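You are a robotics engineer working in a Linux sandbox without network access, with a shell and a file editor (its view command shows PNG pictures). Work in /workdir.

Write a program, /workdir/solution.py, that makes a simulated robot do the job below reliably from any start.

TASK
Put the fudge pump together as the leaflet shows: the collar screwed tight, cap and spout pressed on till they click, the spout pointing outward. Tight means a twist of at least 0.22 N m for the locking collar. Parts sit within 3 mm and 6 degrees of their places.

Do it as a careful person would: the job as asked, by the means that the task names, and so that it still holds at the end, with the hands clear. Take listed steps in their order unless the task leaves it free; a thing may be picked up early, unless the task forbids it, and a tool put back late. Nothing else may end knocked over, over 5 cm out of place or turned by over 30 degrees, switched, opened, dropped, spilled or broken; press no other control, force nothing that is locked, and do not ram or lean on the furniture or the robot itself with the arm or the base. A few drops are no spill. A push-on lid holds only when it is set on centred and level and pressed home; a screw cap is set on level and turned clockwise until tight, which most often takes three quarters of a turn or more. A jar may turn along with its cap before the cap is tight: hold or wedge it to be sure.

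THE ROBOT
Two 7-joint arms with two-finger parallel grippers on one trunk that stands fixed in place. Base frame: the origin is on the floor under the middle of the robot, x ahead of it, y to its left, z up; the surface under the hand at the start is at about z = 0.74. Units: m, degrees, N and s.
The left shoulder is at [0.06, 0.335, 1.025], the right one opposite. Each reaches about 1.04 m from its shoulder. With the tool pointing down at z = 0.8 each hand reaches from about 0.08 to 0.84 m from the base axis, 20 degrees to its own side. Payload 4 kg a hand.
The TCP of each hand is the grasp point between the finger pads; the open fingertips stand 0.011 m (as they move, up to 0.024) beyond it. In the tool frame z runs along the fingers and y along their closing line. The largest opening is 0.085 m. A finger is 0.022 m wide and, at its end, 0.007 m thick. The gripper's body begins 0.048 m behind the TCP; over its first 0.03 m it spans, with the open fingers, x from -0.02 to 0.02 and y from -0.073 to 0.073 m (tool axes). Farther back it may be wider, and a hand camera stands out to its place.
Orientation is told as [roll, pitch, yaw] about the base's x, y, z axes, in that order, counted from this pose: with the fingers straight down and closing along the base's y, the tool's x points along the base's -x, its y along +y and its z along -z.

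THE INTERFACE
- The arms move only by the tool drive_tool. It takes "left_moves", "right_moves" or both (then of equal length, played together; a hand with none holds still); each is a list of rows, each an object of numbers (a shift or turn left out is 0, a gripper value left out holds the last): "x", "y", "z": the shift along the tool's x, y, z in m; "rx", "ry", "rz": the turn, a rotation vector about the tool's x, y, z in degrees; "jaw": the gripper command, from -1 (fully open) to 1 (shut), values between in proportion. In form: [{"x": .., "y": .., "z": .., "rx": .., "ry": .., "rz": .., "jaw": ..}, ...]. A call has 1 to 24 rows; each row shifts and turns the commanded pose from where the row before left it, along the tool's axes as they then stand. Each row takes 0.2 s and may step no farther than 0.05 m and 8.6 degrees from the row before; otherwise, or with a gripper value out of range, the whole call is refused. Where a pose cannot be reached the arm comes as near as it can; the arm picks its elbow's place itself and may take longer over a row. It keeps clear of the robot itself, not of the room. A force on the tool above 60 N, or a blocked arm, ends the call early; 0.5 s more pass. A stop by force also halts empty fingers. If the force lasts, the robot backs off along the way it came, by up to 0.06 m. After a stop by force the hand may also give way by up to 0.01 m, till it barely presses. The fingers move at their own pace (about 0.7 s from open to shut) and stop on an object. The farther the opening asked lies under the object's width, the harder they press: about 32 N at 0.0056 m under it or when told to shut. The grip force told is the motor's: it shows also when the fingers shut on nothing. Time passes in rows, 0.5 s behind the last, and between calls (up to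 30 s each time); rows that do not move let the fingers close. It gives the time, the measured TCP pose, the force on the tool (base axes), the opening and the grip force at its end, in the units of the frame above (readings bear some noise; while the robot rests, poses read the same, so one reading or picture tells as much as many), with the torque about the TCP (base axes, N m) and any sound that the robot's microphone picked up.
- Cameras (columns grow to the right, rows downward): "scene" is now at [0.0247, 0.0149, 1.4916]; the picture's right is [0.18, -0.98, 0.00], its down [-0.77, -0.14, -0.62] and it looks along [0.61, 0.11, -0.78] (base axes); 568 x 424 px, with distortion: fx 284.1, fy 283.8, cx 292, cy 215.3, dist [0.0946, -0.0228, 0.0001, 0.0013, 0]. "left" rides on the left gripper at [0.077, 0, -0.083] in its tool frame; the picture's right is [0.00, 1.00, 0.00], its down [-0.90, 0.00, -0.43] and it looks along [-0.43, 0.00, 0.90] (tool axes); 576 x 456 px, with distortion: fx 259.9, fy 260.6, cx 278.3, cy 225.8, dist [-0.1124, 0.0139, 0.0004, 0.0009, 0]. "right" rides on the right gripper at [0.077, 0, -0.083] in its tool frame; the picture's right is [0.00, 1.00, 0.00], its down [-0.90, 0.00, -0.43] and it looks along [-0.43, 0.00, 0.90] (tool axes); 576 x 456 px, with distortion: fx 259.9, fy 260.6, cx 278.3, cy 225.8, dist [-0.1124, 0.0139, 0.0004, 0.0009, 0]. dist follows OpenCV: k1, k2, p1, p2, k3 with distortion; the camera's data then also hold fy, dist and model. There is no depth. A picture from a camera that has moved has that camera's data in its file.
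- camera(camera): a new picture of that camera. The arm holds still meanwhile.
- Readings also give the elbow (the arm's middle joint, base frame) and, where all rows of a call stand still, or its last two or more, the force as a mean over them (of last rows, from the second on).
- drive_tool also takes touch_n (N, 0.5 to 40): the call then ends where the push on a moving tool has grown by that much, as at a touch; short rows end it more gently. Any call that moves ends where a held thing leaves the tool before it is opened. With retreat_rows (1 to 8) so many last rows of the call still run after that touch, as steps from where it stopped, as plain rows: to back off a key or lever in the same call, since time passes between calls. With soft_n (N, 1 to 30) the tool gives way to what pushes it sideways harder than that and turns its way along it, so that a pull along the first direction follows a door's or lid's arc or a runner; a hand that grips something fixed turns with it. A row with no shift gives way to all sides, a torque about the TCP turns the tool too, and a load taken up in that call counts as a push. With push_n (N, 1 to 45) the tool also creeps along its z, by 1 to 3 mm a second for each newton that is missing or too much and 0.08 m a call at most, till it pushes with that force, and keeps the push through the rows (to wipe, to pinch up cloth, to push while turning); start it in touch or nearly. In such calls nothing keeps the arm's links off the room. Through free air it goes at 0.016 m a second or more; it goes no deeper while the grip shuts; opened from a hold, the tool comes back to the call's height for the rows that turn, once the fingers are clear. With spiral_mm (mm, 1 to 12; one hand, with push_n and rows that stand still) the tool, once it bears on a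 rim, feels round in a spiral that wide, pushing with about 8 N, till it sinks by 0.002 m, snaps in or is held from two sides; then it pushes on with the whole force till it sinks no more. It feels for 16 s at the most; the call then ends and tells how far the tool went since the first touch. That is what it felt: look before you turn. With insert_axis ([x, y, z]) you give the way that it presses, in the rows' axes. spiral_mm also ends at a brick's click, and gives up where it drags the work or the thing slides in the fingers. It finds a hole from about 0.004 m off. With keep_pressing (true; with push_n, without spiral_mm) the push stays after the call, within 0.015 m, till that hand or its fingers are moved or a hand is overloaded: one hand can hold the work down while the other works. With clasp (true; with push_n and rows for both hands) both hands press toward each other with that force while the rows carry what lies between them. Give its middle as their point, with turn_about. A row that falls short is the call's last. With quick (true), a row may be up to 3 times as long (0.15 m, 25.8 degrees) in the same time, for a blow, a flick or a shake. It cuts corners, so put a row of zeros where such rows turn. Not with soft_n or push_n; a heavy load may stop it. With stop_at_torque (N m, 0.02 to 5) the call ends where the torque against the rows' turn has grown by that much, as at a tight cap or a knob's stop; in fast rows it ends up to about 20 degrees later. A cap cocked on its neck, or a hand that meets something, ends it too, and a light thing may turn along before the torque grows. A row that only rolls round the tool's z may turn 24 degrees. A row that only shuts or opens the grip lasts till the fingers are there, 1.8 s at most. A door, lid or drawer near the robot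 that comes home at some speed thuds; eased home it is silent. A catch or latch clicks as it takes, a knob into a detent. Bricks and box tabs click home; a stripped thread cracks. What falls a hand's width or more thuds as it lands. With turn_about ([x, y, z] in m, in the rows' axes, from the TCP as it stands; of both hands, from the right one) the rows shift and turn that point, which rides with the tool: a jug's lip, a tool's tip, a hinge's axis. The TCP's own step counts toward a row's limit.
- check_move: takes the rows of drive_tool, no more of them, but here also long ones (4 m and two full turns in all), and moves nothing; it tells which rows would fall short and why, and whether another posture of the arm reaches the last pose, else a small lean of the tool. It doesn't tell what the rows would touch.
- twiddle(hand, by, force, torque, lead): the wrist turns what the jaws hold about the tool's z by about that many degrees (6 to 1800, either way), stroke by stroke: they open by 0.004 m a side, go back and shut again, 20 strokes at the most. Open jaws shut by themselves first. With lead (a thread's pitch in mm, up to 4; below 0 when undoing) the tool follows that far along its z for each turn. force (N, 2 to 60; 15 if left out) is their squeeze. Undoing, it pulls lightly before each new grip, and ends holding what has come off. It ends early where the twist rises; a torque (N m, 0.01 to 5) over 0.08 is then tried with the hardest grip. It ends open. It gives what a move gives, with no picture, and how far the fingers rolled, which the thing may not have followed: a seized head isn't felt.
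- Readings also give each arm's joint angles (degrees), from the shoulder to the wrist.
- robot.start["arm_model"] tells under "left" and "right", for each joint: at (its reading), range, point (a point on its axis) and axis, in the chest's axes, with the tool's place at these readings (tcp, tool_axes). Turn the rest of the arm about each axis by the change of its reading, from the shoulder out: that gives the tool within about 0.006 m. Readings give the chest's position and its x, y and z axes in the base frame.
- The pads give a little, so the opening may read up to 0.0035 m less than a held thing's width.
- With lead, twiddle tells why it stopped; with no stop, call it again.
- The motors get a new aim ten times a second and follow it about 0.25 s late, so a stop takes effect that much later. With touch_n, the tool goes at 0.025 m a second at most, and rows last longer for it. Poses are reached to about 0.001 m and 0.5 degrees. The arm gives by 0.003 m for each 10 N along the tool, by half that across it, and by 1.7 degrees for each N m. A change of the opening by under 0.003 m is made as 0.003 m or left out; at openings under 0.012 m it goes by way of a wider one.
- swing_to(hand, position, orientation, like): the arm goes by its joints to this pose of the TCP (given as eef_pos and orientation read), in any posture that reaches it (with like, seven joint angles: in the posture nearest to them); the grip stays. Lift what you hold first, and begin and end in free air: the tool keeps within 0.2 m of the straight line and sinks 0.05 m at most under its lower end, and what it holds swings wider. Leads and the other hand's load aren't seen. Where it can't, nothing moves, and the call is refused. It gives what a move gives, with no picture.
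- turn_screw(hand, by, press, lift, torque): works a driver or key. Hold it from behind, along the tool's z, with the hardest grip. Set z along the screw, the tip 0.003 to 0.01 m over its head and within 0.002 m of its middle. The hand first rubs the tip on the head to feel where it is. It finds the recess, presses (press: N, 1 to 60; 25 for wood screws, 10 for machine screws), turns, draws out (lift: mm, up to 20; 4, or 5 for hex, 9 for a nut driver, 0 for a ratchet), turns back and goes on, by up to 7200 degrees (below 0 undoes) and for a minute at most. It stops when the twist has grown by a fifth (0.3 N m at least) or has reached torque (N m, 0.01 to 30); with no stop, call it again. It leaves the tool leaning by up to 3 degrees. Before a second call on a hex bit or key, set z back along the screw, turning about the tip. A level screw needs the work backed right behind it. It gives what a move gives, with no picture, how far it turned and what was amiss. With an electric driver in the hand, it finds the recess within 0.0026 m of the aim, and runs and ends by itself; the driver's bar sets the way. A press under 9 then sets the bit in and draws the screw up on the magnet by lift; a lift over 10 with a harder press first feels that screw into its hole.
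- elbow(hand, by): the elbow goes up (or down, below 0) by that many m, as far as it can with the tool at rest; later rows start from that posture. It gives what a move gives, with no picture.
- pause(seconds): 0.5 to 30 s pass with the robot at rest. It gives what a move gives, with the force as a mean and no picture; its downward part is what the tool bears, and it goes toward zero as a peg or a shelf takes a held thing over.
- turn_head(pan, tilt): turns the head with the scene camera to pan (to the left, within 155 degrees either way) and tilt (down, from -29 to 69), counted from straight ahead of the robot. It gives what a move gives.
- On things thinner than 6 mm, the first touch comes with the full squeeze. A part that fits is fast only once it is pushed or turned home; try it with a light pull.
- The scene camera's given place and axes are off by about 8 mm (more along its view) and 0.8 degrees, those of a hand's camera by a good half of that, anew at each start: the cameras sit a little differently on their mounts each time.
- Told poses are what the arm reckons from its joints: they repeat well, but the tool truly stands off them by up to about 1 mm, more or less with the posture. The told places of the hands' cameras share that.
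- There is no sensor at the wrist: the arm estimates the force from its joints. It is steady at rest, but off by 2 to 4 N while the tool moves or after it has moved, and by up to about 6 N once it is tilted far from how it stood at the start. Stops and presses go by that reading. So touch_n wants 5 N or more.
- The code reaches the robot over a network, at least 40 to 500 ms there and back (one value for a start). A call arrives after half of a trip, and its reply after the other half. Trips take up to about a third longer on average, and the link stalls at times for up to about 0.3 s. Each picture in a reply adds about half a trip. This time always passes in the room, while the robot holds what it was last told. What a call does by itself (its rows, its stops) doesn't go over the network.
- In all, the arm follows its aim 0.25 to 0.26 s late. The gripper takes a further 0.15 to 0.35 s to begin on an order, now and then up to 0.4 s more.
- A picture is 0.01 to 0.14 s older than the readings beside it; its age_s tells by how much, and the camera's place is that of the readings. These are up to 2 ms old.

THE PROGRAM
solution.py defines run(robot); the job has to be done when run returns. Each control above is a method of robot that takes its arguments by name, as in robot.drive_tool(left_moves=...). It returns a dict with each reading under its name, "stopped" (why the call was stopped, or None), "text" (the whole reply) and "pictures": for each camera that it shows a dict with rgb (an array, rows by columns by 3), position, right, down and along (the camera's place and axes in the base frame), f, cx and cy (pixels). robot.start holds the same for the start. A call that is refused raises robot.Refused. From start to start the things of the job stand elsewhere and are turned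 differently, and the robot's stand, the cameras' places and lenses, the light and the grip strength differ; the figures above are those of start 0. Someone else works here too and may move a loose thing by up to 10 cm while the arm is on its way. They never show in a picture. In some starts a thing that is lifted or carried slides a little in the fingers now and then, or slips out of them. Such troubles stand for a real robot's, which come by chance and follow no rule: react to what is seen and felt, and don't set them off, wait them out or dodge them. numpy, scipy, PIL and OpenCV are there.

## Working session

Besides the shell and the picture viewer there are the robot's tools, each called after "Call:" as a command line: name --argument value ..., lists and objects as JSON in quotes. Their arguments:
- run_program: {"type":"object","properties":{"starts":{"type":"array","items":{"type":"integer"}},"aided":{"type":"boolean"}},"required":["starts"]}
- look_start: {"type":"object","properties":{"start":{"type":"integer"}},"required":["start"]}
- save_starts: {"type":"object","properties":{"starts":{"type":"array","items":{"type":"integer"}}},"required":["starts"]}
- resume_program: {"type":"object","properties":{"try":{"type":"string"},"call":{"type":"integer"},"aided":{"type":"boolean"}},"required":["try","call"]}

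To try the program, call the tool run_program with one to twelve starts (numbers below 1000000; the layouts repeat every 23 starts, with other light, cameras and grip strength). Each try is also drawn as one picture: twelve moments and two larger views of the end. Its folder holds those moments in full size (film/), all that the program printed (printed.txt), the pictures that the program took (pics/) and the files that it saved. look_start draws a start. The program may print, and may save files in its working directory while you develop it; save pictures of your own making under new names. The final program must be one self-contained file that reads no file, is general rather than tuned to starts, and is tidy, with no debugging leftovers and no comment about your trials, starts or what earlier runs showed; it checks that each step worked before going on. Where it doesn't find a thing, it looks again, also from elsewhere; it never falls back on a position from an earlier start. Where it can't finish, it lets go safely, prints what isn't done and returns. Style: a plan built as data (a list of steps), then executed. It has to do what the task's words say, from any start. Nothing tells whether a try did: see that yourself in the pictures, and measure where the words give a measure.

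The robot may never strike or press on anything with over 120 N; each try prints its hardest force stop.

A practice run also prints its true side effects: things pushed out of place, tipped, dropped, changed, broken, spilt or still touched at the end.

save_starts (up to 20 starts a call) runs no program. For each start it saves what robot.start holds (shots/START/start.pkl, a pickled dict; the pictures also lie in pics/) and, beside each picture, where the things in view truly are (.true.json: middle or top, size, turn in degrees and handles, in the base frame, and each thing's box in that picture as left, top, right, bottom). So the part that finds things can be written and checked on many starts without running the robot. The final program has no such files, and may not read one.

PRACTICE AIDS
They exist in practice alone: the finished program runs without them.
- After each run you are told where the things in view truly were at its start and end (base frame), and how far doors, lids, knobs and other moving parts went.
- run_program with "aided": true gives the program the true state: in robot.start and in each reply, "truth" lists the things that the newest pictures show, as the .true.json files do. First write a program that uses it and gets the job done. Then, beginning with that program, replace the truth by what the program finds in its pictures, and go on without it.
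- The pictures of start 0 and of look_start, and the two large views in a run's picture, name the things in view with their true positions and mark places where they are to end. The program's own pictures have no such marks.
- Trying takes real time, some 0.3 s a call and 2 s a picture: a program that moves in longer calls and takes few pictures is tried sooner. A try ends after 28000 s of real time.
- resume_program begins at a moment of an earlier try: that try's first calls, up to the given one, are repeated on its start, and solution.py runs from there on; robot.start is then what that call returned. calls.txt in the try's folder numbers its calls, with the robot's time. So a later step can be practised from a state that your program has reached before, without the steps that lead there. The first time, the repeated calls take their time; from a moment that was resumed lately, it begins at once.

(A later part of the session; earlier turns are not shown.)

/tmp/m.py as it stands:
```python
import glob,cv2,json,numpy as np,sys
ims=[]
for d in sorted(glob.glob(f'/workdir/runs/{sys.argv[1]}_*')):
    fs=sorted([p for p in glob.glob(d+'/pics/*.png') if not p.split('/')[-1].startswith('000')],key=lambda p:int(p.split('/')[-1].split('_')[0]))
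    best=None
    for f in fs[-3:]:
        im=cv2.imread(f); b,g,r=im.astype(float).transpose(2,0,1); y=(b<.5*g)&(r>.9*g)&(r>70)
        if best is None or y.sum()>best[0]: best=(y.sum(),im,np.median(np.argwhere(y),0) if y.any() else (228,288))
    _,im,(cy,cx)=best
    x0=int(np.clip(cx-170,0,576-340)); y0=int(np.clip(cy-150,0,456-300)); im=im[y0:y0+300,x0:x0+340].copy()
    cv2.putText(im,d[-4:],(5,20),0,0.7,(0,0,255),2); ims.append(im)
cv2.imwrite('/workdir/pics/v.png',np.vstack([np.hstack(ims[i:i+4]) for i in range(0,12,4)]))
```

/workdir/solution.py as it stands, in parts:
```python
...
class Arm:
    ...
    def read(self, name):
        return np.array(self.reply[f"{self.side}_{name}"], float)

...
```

Call:
run_program --starts '[5035,5037,5039,5041,5043,5045,5047,5049,5051,5053,5057,5076]'

```text
start 5035: the program ran to its end; ended at 1839 s after 1108 calls; force stops 0; side effects: none; picture: runs/044_start5035/film.png
truly, at the start (base frame, m): large valve ball middle [0.635, -0.094, 0.757], turned 155.0 degrees; pump spring middle [0.408, 0.293, 0.765], turned 51.0 degrees; pump plunger middle [0.55, 0.133, 0.799], turned 115.0 degrees; pump cover middle [0.725, 0.546, 0.761], turned -140.0 degrees; portion ring middle [0.755, -0.154, 0.747], turned -36.0 degrees; portion ring middle [0.62, 0.05, 0.755], turned 1.0 degrees; small valve ball middle [0.633, 0.09, 0.747], turned 100.0 degrees; locking collar middle [0.48, -0.234, 0.757], turned -156.0 degrees; plunger cap middle [0.848, -0.066, 0.757], turned -99.0 degrees; pump spout middle [0.734, -0.042, 0.755], turned 79.0 degrees; pump body middle [0.65, 0.188, 0.798], turned -90.0 degrees; small drying board middle [0.628, -0.05, 0.772], turned -90.0 degrees
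truly, at the end (base frame, m): pump cover middle [0.653, 0.193, 0.849], turned -90.0 degrees; locking collar middle [0.653, 0.2, 0.861], turned -168.0 degrees; plunger cap middle [0.654, 0.2, 0.932], turned -139.0 degrees; pump spout middle [0.652, 0.13, 0.879], turned -92.0 degrees; large drying board middle [0.677, 0.439, 0.751], turned -87.0 degrees
The pump is put together.

start 5037: the program ran to its end; ended at 1737 s after 1085 calls; force stops 0; side effects: none; picture: runs/044_start5037/film.png
truly, at the start (base frame, m): large valve ball middle [0.769, -0.34, 0.749], turned -157.0 degrees; pump spring middle [0.778, 0.07, 0.765], turned -88.0 degrees; pump plunger middle [0.555, 0.042, 0.799], turned 102.0 degrees; pump cover middle [0.551, 0.448, 0.76], turned 18.0 degrees; portion ring middle [0.509, -0.173, 0.747], turned 51.0 degrees; portion ring middle [0.579, -0.16, 0.755], turned 176.0 degrees; small valve ball middle [0.756, -0.17, 0.747], turned -149.0 degrees; locking collar middle [0.771, -0.016, 0.757], turned -35.0 degrees; plunger cap middle [0.63, -0.08, 0.764], turned -57.0 degrees; pump spout middle [0.761, -0.219, 0.751], turned 149.0 degrees; pump body middle [0.65, 0.088, 0.798], turned -90.0 degrees; large drying board middle [0.599, 0.349, 0.751], turned -107.0 degrees; small drying board middle [0.65, -0.145, 0.772], turned -90.0 degrees; fudge pump leaflet middle [0.928, 0.106, 0.873], turned -89.0 degrees
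truly, at the end (base frame, m): pump cover middle [0.658, 0.092, 0.849], turned -95.0 degrees; locking collar middle [0.658, 0.098, 0.861], turned -64.0 degrees; plunger cap middle [0.657, 0.097, 0.932], turned -91.0 degrees; pump spout middle [0.651, 0.028, 0.879], turned -96.0 degrees; large drying board middle [0.599, 0.349, 0.751], turned -107.0 degrees
put the spring in: the spring is not where it was
The pump is put together.

start 5039: the program ran to its end; ended at 1721 s after 1148 calls; force stops 0; side effects: none; picture: runs/044_start5039/film.png
truly, at the start (base frame, m): large valve ball middle [0.704, -0.198, 0.757], turned 36.0 degrees; pump spring middle [0.485, 0.072, 0.765], turned -61.0 degrees; pump plunger middle [0.758, 0.138, 0.799], turned 176.0 degrees; pump cover middle [0.626, 0.395, 0.764], turned -116.0 degrees; portion ring middle [0.788, 0.01, 0.747], turned 33.0 degrees; portion ring middle [0.706, -0.249, 0.755], turned 35.0 degrees; small valve ball middle [0.659, 0.124, 0.747], turned -76.0 degrees; locking collar middle [0.525, -0.113, 0.757], turned 176.0 degrees; plunger cap middle [0.488, -0.185, 0.757], turned -177.0 degrees; pump spout middle [0.664, -0.115, 0.761], turned 106.0 degrees; pump body middle [0.65, 0.038, 0.798], turned -90.0 degrees
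truly, at the end (base frame, m): pump cover middle [0.654, 0.042, 0.849], turned -91.0 degrees; portion ring middle [0.654, 0.049, 0.899], turned 146.0 degrees; portion ring middle [0.654, 0.049, 0.885], turned 95.0 degrees; locking collar middle [0.654, 0.049, 0.861], turned 87.0 degrees; plunger cap middle [0.653, 0.049, 0.932], turned -90.0 degrees; pump spout middle [0.653, -0.021, 0.879], turned -91.0 degrees; large drying board middle [0.681, 0.331, 0.751], turned -74.0 degrees
put the second ring on: the fingers did not shut on the second ring as they should
The pump is put together.

start 5041: the program ran to its end; ended at 2275 s after 1247 calls; force stops 0; side effects: none; picture: runs/044_start5041/film.png
truly, at the start (base frame, m): large valve ball middle [0.476, -0.07, 0.749], turned -161.0 degrees; pump spring middle [0.537, 0.135, 0.756], turned 164.0 degrees; pump plunger middle [0.47, 0.259, 0.807], turned -121.0 degrees; pump cover middle [0.572, 0.446, 0.758], turned 115.0 degrees; portion ring middle [0.519, 0.046, 0.747], turned 64.0 degrees; portion ring middle [0.447, 0.018, 0.747], turned 86.0 degrees; small valve ball middle [0.709, -0.239, 0.755], turned 106.0 degrees; locking collar middle [0.797, -0.181, 0.757], turned 16.0 degrees; plunger cap middle [0.754, -0.033, 0.757], turned 30.0 degrees; pump spout middle [0.755, -0.31, 0.756], turned -160.0 degrees; large drying board middle [0.565, 0.303, 0.751], turned -105.0 degrees; pump body middle [0.65, 0.038, 0.798], turned -90.0 degrees; small drying board middle [0.65, -0.195, 0.772], turned -90.0 degrees
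truly, at the end (base frame, m): pump plunger middle [0.653, 0.048, 0.871], turned 158.0 degrees; pump cover middle [0.653, 0.042, 0.849], turned -90.0 degrees; portion ring middle [0.653, 0.049, 0.885], turned 42.0 degrees; portion ring middle [0.653, 0.048, 0.899], turned 48.0 degrees; locking collar middle [0.653, 0.049, 0.861], turned 109.0 degrees; plunger cap middle [0.653, 0.048, 0.932], turned 24.0 degrees; pump spout middle [0.653, -0.021, 0.879], turned -89.0 degrees; large drying board middle [0.565, 0.303, 0.751], turned -105.0 degrees
press the spout on, pointing outward: the arm was stopped on its way: stopped (right hand): the held thing left the tool; the commanded pose is now the measured one
press the spout on, pointing outward: the spout has slipped out of the fingers
The pump is put together.

start 5043: the program ran to its end; ended at 1798 s after 1232 calls; force stops 0; side effects: none; picture: runs/044_start5043/film.png
truly, at the start (base frame, m): large valve ball middle [0.652, -0.291, 0.757], turned 115.0 degrees; pump spring middle [0.828, 0.132, 0.765], turned 79.0 degrees; pump plunger middle [0.604, 0.014, 0.799], turned 25.0 degrees; pump cover middle [0.607, 0.347, 0.758], turned 104.0 degrees; portion ring middle [0.612, -0.132, 0.752], turned -112.0 degrees; portion ring middle [0.559, -0.105, 0.747], turned -167.0 degrees; small valve ball middle [0.657, -0.244, 0.755], turned 23.0 degrees; locking collar middle [0.85, -0.195, 0.757], turned 5.0 degrees; plunger cap middle [0.608, -0.343, 0.757], turned -88.0 degrees; pump spout middle [0.705, -0.262, 0.759], turned -55.0 degrees; pump body middle [0.7, 0.038, 0.798], turned -90.0 degrees; small drying board middle [0.7, -0.195, 0.772], turned -90.0 degrees
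truly, at the end (base frame, m): pump cover middle [0.706, 0.049, 0.849], turned -97.0 degrees; portion ring middle [0.707, 0.056, 0.899], turned 163.0 degrees; portion ring middle [0.707, 0.056, 0.885], turned -171.0 degrees; locking collar middle [0.707, 0.056, 0.861], turned -98.0 degrees; plunger cap middle [0.706, 0.056, 0.932], turned -162.0 degrees; pump spout middle [0.698, -0.013, 0.879], turned -97.0 degrees
put the plunger in: the arm fell short
put the plunger in: the plunger cannot be set down as it sits in the hand
put the cover on: the cover is not where it was
The pump is put together.

start 5045: the program ran to its end; ended at 1709 s after 1100 calls; force stops 0; side effects: none; picture: runs/044_start5045/film.png
truly, at the start (base frame, m): large valve ball middle [0.555, 0.078, 0.749], turned -144.0 degrees; pump spring middle [0.501, 0.028, 0.765], turned -72.0 degrees; pump plunger middle [0.415, 0.228, 0.752], turned -105.0 degrees; pump cover middle [0.614, 0.289, 0.765], turned 72.0 degrees; portion ring middle [0.497, -0.06, 0.747], turned 144.0 degrees; portion ring middle [0.549, -0.041, 0.747], turned 162.0 degrees; small valve ball middle [0.598, 0.077, 0.747], turned 149.0 degrees; locking collar middle [0.767, -0.065, 0.757], turned 121.0 degrees; plunger cap middle [0.539, -0.429, 0.757], turned 178.0 degrees; pump spout middle [0.75, -0.332, 0.754], turned -75.0 degrees; large drying board middle [0.602, 0.26, 0.751], turned -111.0 degrees; small drying board middle [0.65, -0.245, 0.772], turned -90.0 degrees; pump body middle [0.65, -0.012, 0.798], turned -90.0 degrees
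truly, at the end (base frame, m): pump plunger middle [0.652, 0.0, 0.871], turned -147.0 degrees; pump cover middle [0.652, -0.006, 0.849], turned -91.0 degrees; portion ring middle [0.652, 0.001, 0.899], turned 131.0 degrees; portion ring middle [0.653, 0.001, 0.885], turned 98.0 degrees; small valve ball middle [0.651, -0.045, 0.841], turned 64.0 degrees; locking collar middle [0.653, 0.001, 0.861], turned 101.0 degrees; plunger cap middle [0.652, 0.0, 0.932], turned -94.0 degrees; pump spout middle [0.651, -0.069, 0.879], turned -92.0 degrees; large drying board middle [0.602, 0.26, 0.751], turned -111.0 degrees
The pump is put together.

start 5047: the program ran to its end; ended at 1620 s after 1111 calls; force stops 0; side effects: none; picture: runs/044_start5047/film.png
truly, at the start (base frame, m): large valve ball middle [0.776, -0.057, 0.749], turned 104.0 degrees; pump spring middle [0.753, 0.192, 0.765], turned 167.0 degrees; pump plunger middle [0.571, 0.101, 0.752], turned 180.0 degrees; pump cover middle [0.508, 0.358, 0.758], turned -46.0 degrees; portion ring middle [0.462, -0.292, 0.747], turned 159.0 degrees; portion ring middle [0.486, -0.009, 0.747], turned -165.0 degrees; small valve ball middle [0.545, -0.017, 0.747], turned 81.0 degrees; locking collar middle [0.831, -0.094, 0.757], turned -2.0 degrees; plunger cap middle [0.466, -0.213, 0.757], turned -44.0 degrees; pump spout middle [0.75, -0.248, 0.756], turned 12.0 degrees; small drying board middle [0.65, -0.145, 0.772], turned -90.0 degrees; pump body middle [0.65, 0.088, 0.798], turned -90.0 degrees; large drying board middle [0.612, 0.312, 0.751], turned -89.0 degrees
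truly, at the end (base frame, m): pump cover middle [0.655, 0.094, 0.849], turned -91.0 degrees; portion ring middle [0.655, 0.101, 0.885], turned -176.0 degrees; portion ring middle [0.655, 0.101, 0.899], turned -151.0 degrees; locking collar middle [0.655, 0.1, 0.861], turned -83.0 degrees; plunger cap middle [0.655, 0.101, 0.932], turned -35.0 degrees; pump spout middle [0.654, 0.031, 0.879], turned -91.0 degrees; large drying board middle [0.612, 0.312, 0.751], turned -89.0 degrees
The pump is put together.

start 5049: the program ran to its end; ended at 2584 s after 1467 calls; force stops 0; side effects: none; picture: runs/044_start5049/film.png
truly, at the start (base frame, m): large valve ball middle [0.495, 0.003, 0.749], turned -13.0 degrees; pump spring middle [0.753, -0.073, 0.765], turned 79.0 degrees; pump plunger middle [0.768, 0.179, 0.752], turned -85.0 degrees; pump cover middle [0.65, 0.309, 0.762], turned -72.0 degrees; portion ring middle [0.466, -0.199, 0.747], turned 127.0 degrees; portion ring middle [0.497, -0.277, 0.747], turned -68.0 degrees; small valve ball middle [0.587, -0.405, 0.747], turned -132.0 degrees; locking collar middle [0.52, -0.068, 0.757], turned 60.0 degrees; plunger cap middle [0.645, -0.407, 0.757], turned -97.0 degrees; pump spout middle [0.674, -0.274, 0.762], turned -26.0 degrees; pump body middle [0.65, -0.012, 0.798], turned -90.0 degrees; large drying board middle [0.59, 0.228, 0.751], turned -90.0 degrees; small drying board middle [0.65, -0.245, 0.772], turned -90.0 degrees
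truly, at the end (base frame, m): pump plunger middle [0.659, -0.004, 0.871], turned -99.0 degrees; pump cover middle [0.659, -0.01, 0.849], turned -93.0 degrees; portion ring middle [0.659, -0.004, 0.899], turned 150.0 degrees; portion ring middle [0.659, -0.004, 0.885], turned -47.0 degrees; small valve ball middle [0.657, -0.05, 0.841], turned 106.0 degrees; locking collar middle [0.659, -0.004, 0.861], turned 18.0 degrees; plunger cap middle [0.659, -0.004, 0.932], turned -36.0 degrees; pump spout middle [0.655, -0.074, 0.879], turned -93.0 degrees; large drying board middle [0.59, 0.228, 0.751], turned -90.0 degrees
put the spring in: the arm was stopped on its way: stopped (left hand): the held thing left the tool; the commanded pose is now the measured one
put the plunger in: the arm was stopped on its way: stopped (left hand): the held thing left the tool; the commanded pose is now the measured one
put the cover on: the arm was stopped on its way: stopped (left hand): the held thing left the tool; the commanded pose is now the measured one
The pump is put together.

start 5051: the program ran to its end; ended at 1776 s after 1071 calls; force stops 0; side effects: none; picture: runs/044_start5051/film.png
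truly, at the start (base frame, m): large valve ball middle [0.493, 0.011, 0.749], turned -101.0 degrees; pump spring middle [0.759, 0.235, 0.765], turned -8.0 degrees; pump plunger middle [0.537, 0.103, 0.799], turned 9.0 degrees; pump cover middle [0.601, 0.425, 0.765], turned -57.0 degrees; portion ring middle [0.76, -0.321, 0.747], turned -145.0 degrees; portion ring middle [0.497, -0.099, 0.747], turned -16.0 degrees; locking collar middle [0.625, -0.026, 0.763], turned -126.0 degrees; plunger cap middle [0.661, -0.153, 0.764], turned -136.0 degrees; pump spout middle [0.799, -0.201, 0.751], turned 49.0 degrees; pump body middle [0.65, 0.088, 0.798], turned -90.0 degrees; large drying board middle [0.596, 0.363, 0.751], turned -110.0 degrees; fudge pump leaflet middle [0.908, 0.144, 0.873], turned -94.0 degrees; small drying board middle [0.65, -0.145, 0.772], turned -90.0 degrees
truly, at the end (base frame, m): pump cover middle [0.657, 0.098, 0.849], turned -95.0 degrees; portion ring middle [0.657, 0.104, 0.885], turned -53.0 degrees; portion ring middle [0.657, 0.105, 0.899], turned 28.0 degrees; locking collar middle [0.656, 0.105, 0.861], turned -167.0 degrees; plunger cap middle [0.656, 0.104, 0.932], turned -50.0 degrees; pump spout middle [0.65, 0.035, 0.879], turned -95.0 degrees; large drying board middle [0.596, 0.363, 0.751], turned -110.0 degrees
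The pump is put together.

start 5053: the program ran to its end; ended at 1721 s after 1166 calls; force stops 0; side effects: none; picture: runs/044_start5053/film.png
truly, at the start (base frame, m): large valve ball middle [0.669, -0.248, 0.757], turned 136.0 degrees; pump spring middle [0.801, 0.211, 0.756], turned 57.0 degrees; pump plunger middle [0.461, 0.197, 0.799], turned -130.0 degrees; pump cover middle [0.726, 0.407, 0.763], turned -10.0 degrees; portion ring middle [0.646, -0.129, 0.755], turned -119.0 degrees; portion ring middle [0.605, -0.312, 0.752], turned 121.0 degrees; small valve ball middle [0.618, -0.361, 0.747], turned 28.0 degrees; locking collar middle [0.717, -0.375, 0.757], turned -170.0 degrees; plunger cap middle [0.813, -0.238, 0.757], turned 121.0 degrees; pump spout middle [0.511, -0.108, 0.751], turned -93.0 degrees; pump body middle [0.65, 0.038, 0.798], turned -90.0 degrees; large drying board middle [0.692, 0.326, 0.751], turned -91.0 degrees; small drying board middle [0.65, -0.195, 0.772], turned -90.0 degrees; fudge pump leaflet middle [0.935, 0.118, 0.873], turned -90.0 degrees
truly, at the end (base frame, m): pump cover middle [0.651, 0.044, 0.849], turned -90.0 degrees; portion ring middle [0.652, 0.05, 0.885], turned -28.0 degrees; portion ring middle [0.652, 0.05, 0.899], turned -103.0 degrees; locking collar middle [0.652, 0.05, 0.861], turned -177.0 degrees; plunger cap middle [0.651, 0.05, 0.932], turned -156.0 degrees; pump spout middle [0.652, -0.02, 0.879], turned -90.0 degrees
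put the spring in: the spring is not where it was
The pump is put together.

start 5057: the program ran to its end; ended at 1932 s after 1015 calls; force stops 0; side effects: none; picture: runs/044_start5057/film.png
truly, at the start (base frame, m): large valve ball middle [0.698, -0.199, 0.757], turned 165.0 degrees; pump spring middle [0.689, 0.085, 0.765], turned 14.0 degrees; pump plunger middle [0.552, -0.018, 0.799], turned -169.0 degrees; pump cover middle [0.544, 0.289, 0.763], turned -11.0 degrees; portion ring middle [0.538, -0.092, 0.747], turned 28.0 degrees; portion ring middle [0.697, -0.353, 0.755], turned -68.0 degrees; small valve ball middle [0.676, -0.455, 0.747], turned -155.0 degrees; locking collar middle [0.52, -0.452, 0.757], turned -94.0 degrees; plunger cap middle [0.765, -0.008, 0.757], turned 18.0 degrees; pump spout middle [0.613, -0.256, 0.755], turned 164.0 degrees; large drying board middle [0.542, 0.192, 0.751], turned -79.0 degrees; pump body middle [0.65, -0.062, 0.798], turned -90.0 degrees; small drying board middle [0.704, -0.309, 0.772], turned -87.0 degrees
truly, at the end (base frame, m): pump cover middle [0.651, -0.052, 0.849], turned -88.0 degrees; portion ring middle [0.651, -0.047, 0.899], turned 4.0 degrees; small valve ball middle [0.651, -0.092, 0.841], turned 172.0 degrees; locking collar middle [0.651, -0.046, 0.861], turned 32.0 degrees; plunger cap middle [0.652, -0.047, 0.932], turned 8.0 degrees; pump spout middle [0.652, -0.116, 0.879], turned -89.0 degrees; large drying board middle [0.542, 0.192, 0.751], turned -79.0 degrees
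The pump is put together.

start 5076: the program ran to its end; ended at 1975 s after 1112 calls; force stops 0; side effects: none; picture: runs/044_start5076/film.png
truly, at the start (base frame, m): large valve ball middle [0.669, -0.248, 0.757], turned 136.0 degrees; pump spring middle [0.801, 0.211, 0.756], turned 57.0 degrees; pump plunger middle [0.461, 0.197, 0.799], turned -130.0 degrees; pump cover middle [0.726, 0.407, 0.763], turned -10.0 degrees; portion ring middle [0.646, -0.129, 0.755], turned -119.0 degrees; portion ring middle [0.605, -0.312, 0.752], turned 121.0 degrees; small valve ball middle [0.618, -0.361, 0.747], turned 28.0 degrees; locking collar middle [0.717, -0.375, 0.757], turned -170.0 degrees; plunger cap middle [0.813, -0.238, 0.757], turned 121.0 degrees; pump spout middle [0.511, -0.108, 0.751], turned -93.0 degrees; pump body middle [0.65, 0.038, 0.798], turned -90.0 degrees; large drying board middle [0.692, 0.326, 0.751], turned -91.0 degrees; small drying board middle [0.65, -0.195, 0.772], turned -90.0 degrees
truly, at the end (base frame, m): pump cover middle [0.653, 0.043, 0.849], turned -90.0 degrees; portion ring middle [0.653, 0.05, 0.885], turned -141.0 degrees; portion ring middle [0.653, 0.05, 0.899], turned 116.0 degrees; locking collar middle [0.653, 0.05, 0.861], turned -45.0 degrees; plunger cap middle [0.653, 0.05, 0.932], turned -166.0 degrees; pump spout middle [0.652, -0.02, 0.879], turned -90.0 degrees
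The pump is put together.
```

```bash
cd /workdir && cmp solution.py dev/final_044.py && echo same && python /tmp/m.py 044; ls -la pics/v.png; python -c "import ast;ast.parse(open('solution.py').read());print('ok')"
```

```text
same
-rw-r--r-- 1 agent agent 1729902 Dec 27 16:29 pics/v.png
ok
```

View /workdir/pics/v.png

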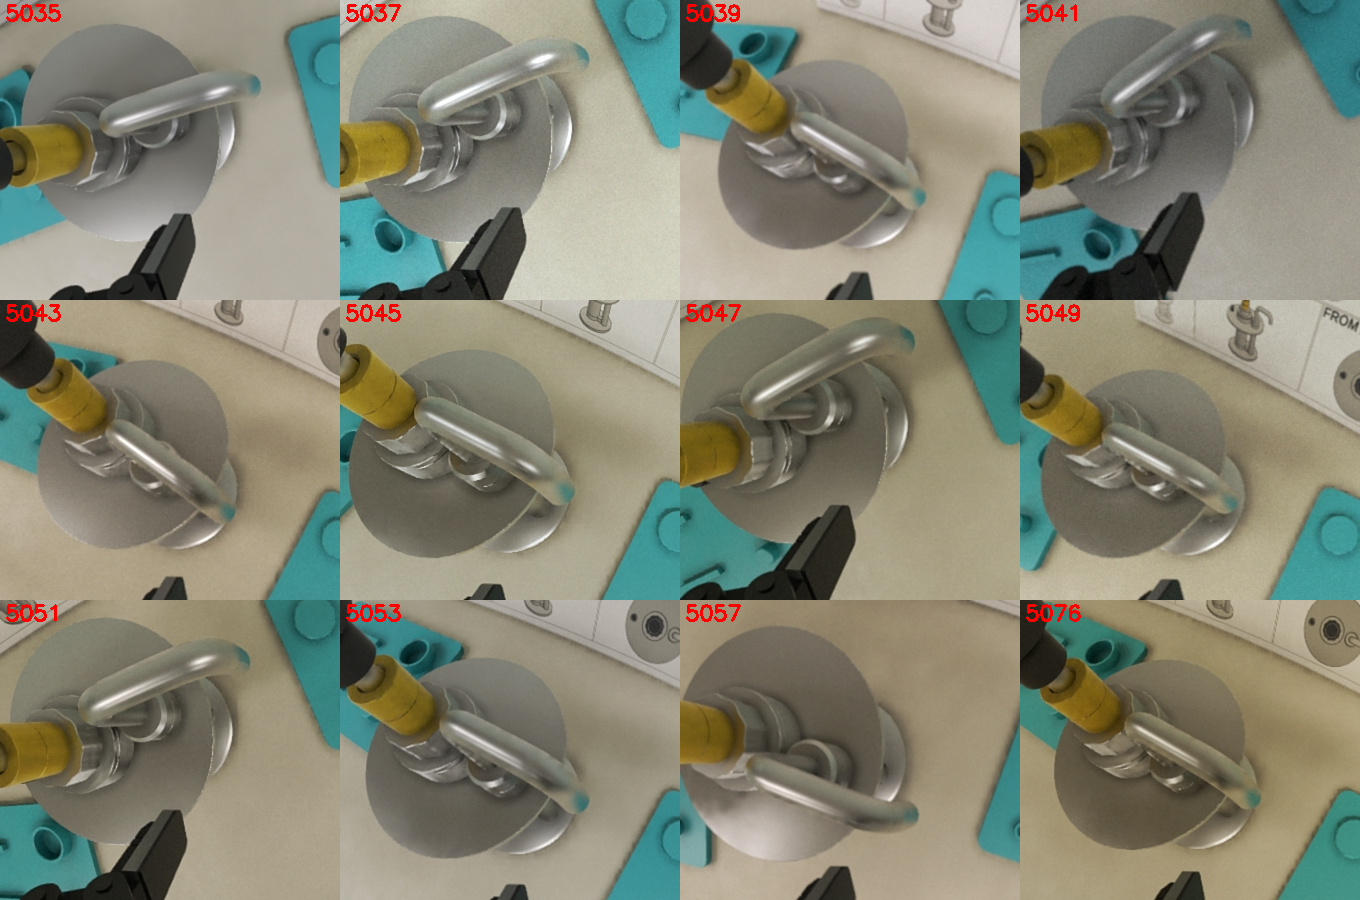

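```bash
cd /workdir && cat /tmp/m.py; ls -d */*044* *044* 2>/dev/null | head -20
```

```text
import glob,cv2,json,numpy as np,sys
ims=[]
for d in sorted(glob.glob(f'/workdir/runs/{sys.argv[1]}_*')):
    fs=sorted([p for p in glob.glob(d+'/pics/*.png') if not p.split('/')[-1].startswith('000')],key=lambda p:int(p.split('/')[-1].split('_')[0]))
    best=None
    for f in fs[-3:]:
        im=cv2.imread(f); b,g,r=im.astype(float).transpose(2,0,1); y=(b<.5*g)&(r>.9*g)&(r>70)
        if best is None or y.sum()>best[0]: best=(y.sum(),im,np.median(np.argwhere(y),0) if y.any() else (228,288))
    _,im,(cy,cx)=best
    x0=int(np.clip(cx-170,0,576-340)); y0=int(np.clip(cy-150,0,456-300)); im=im[y0:y0+300,x0:x0+340].copy()
    cv2.putText(im,d[-4:],(5,20),0,0.7,(0,0,255),2); ims.append(im)
cv2.imwrite('/workdir/pics/v.png',np.vstack([np.hstack(ims[i:i+4]) for i in range(0,12,4)]))
dev/final_044.py
runs/044_start5035
runs/044_start5037
runs/044_start5039
runs/044_start5041
runs/044_start5043
runs/044_start5045
runs/044_start5047
runs/044_start5049
runs/044_start5051
runs/044_start5053
runs/044_start5057
runs/044_start5076
shots/1044
```

```bash
cd /workdir && ls runs/044_start5057 runs/044_start5057/film; ls runs/044_start5057/pics | tail -8; tail -15 runs/044_start5057/printed.txt
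python - <<'E'
import glob,cv2,numpy as np
d='/workdir/runs/044_start5057'
fs=sorted(glob.glob(d+'/pics/*.png'),key=lambda p:int(p.split('/')[-1].split('_')[0]))[-4:]
ims=[cv2.resize(cv2.imread(f),(576,456)) for f in fs]
cv2.imwrite('/workdir/pics/v5057.png',np.vstack([np.hstack(ims[:2]),np.hstack(ims[2:])]))
E
```

```text
runs/044_start5057:
calls.txt
film
film.png
pics
printed.txt
solution.py

runs/044_start5057/film:
00_0s.png
01_52s.png
02_91s.png
03_194s.png
04_299s.png
05_467s.png
06_653s.png
07_895s.png
08_1101s.png
09_1357s.png
10_1586s.png
11_1932s.png
952_right.json
952_right.png
969_right.json
969_right.png
973_right.json
973_right.png
997_right.json
997_right.png
The pump is put together.
```

View /workdir/pics/v5057.png

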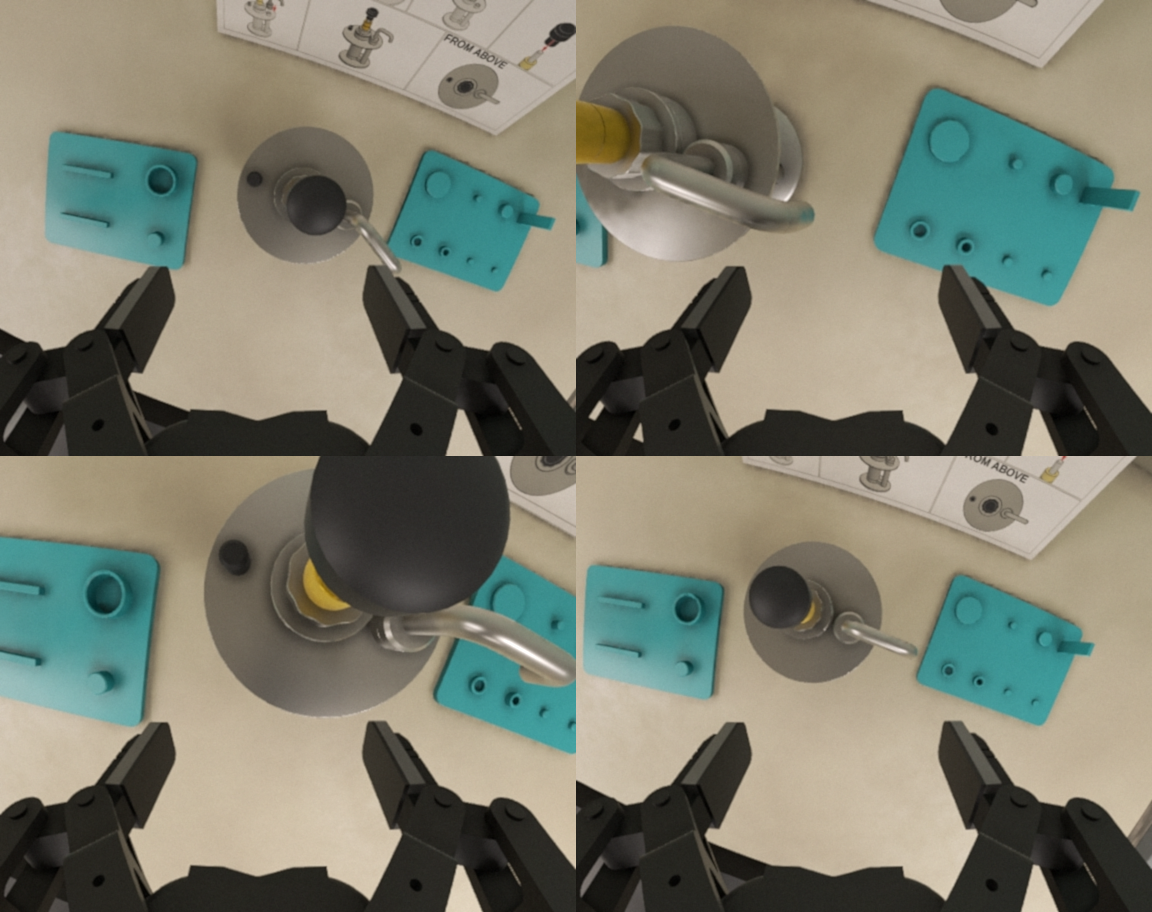

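View /workdir/runs/044_start5057/film.png

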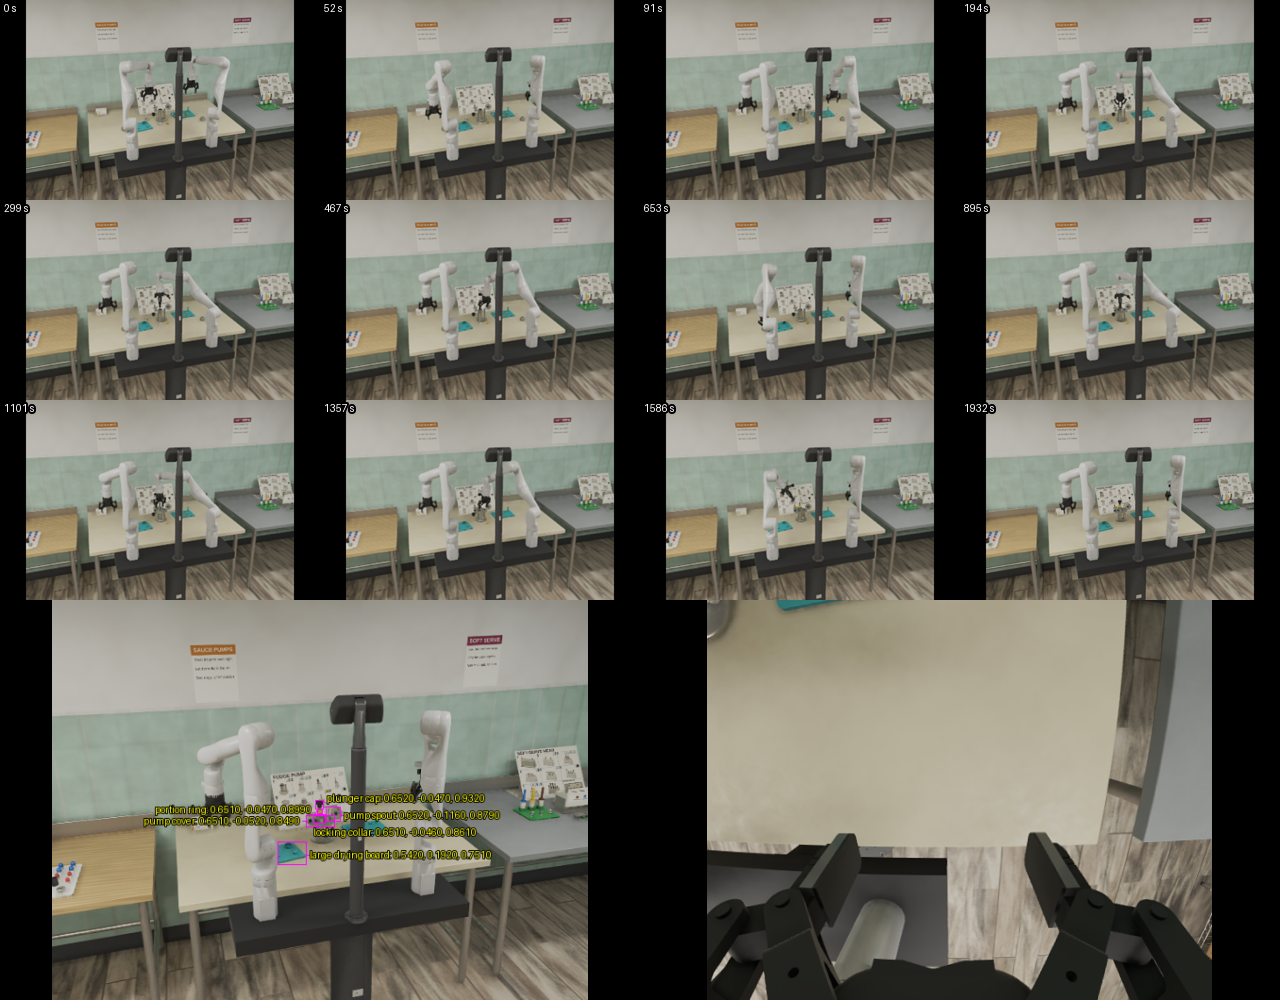

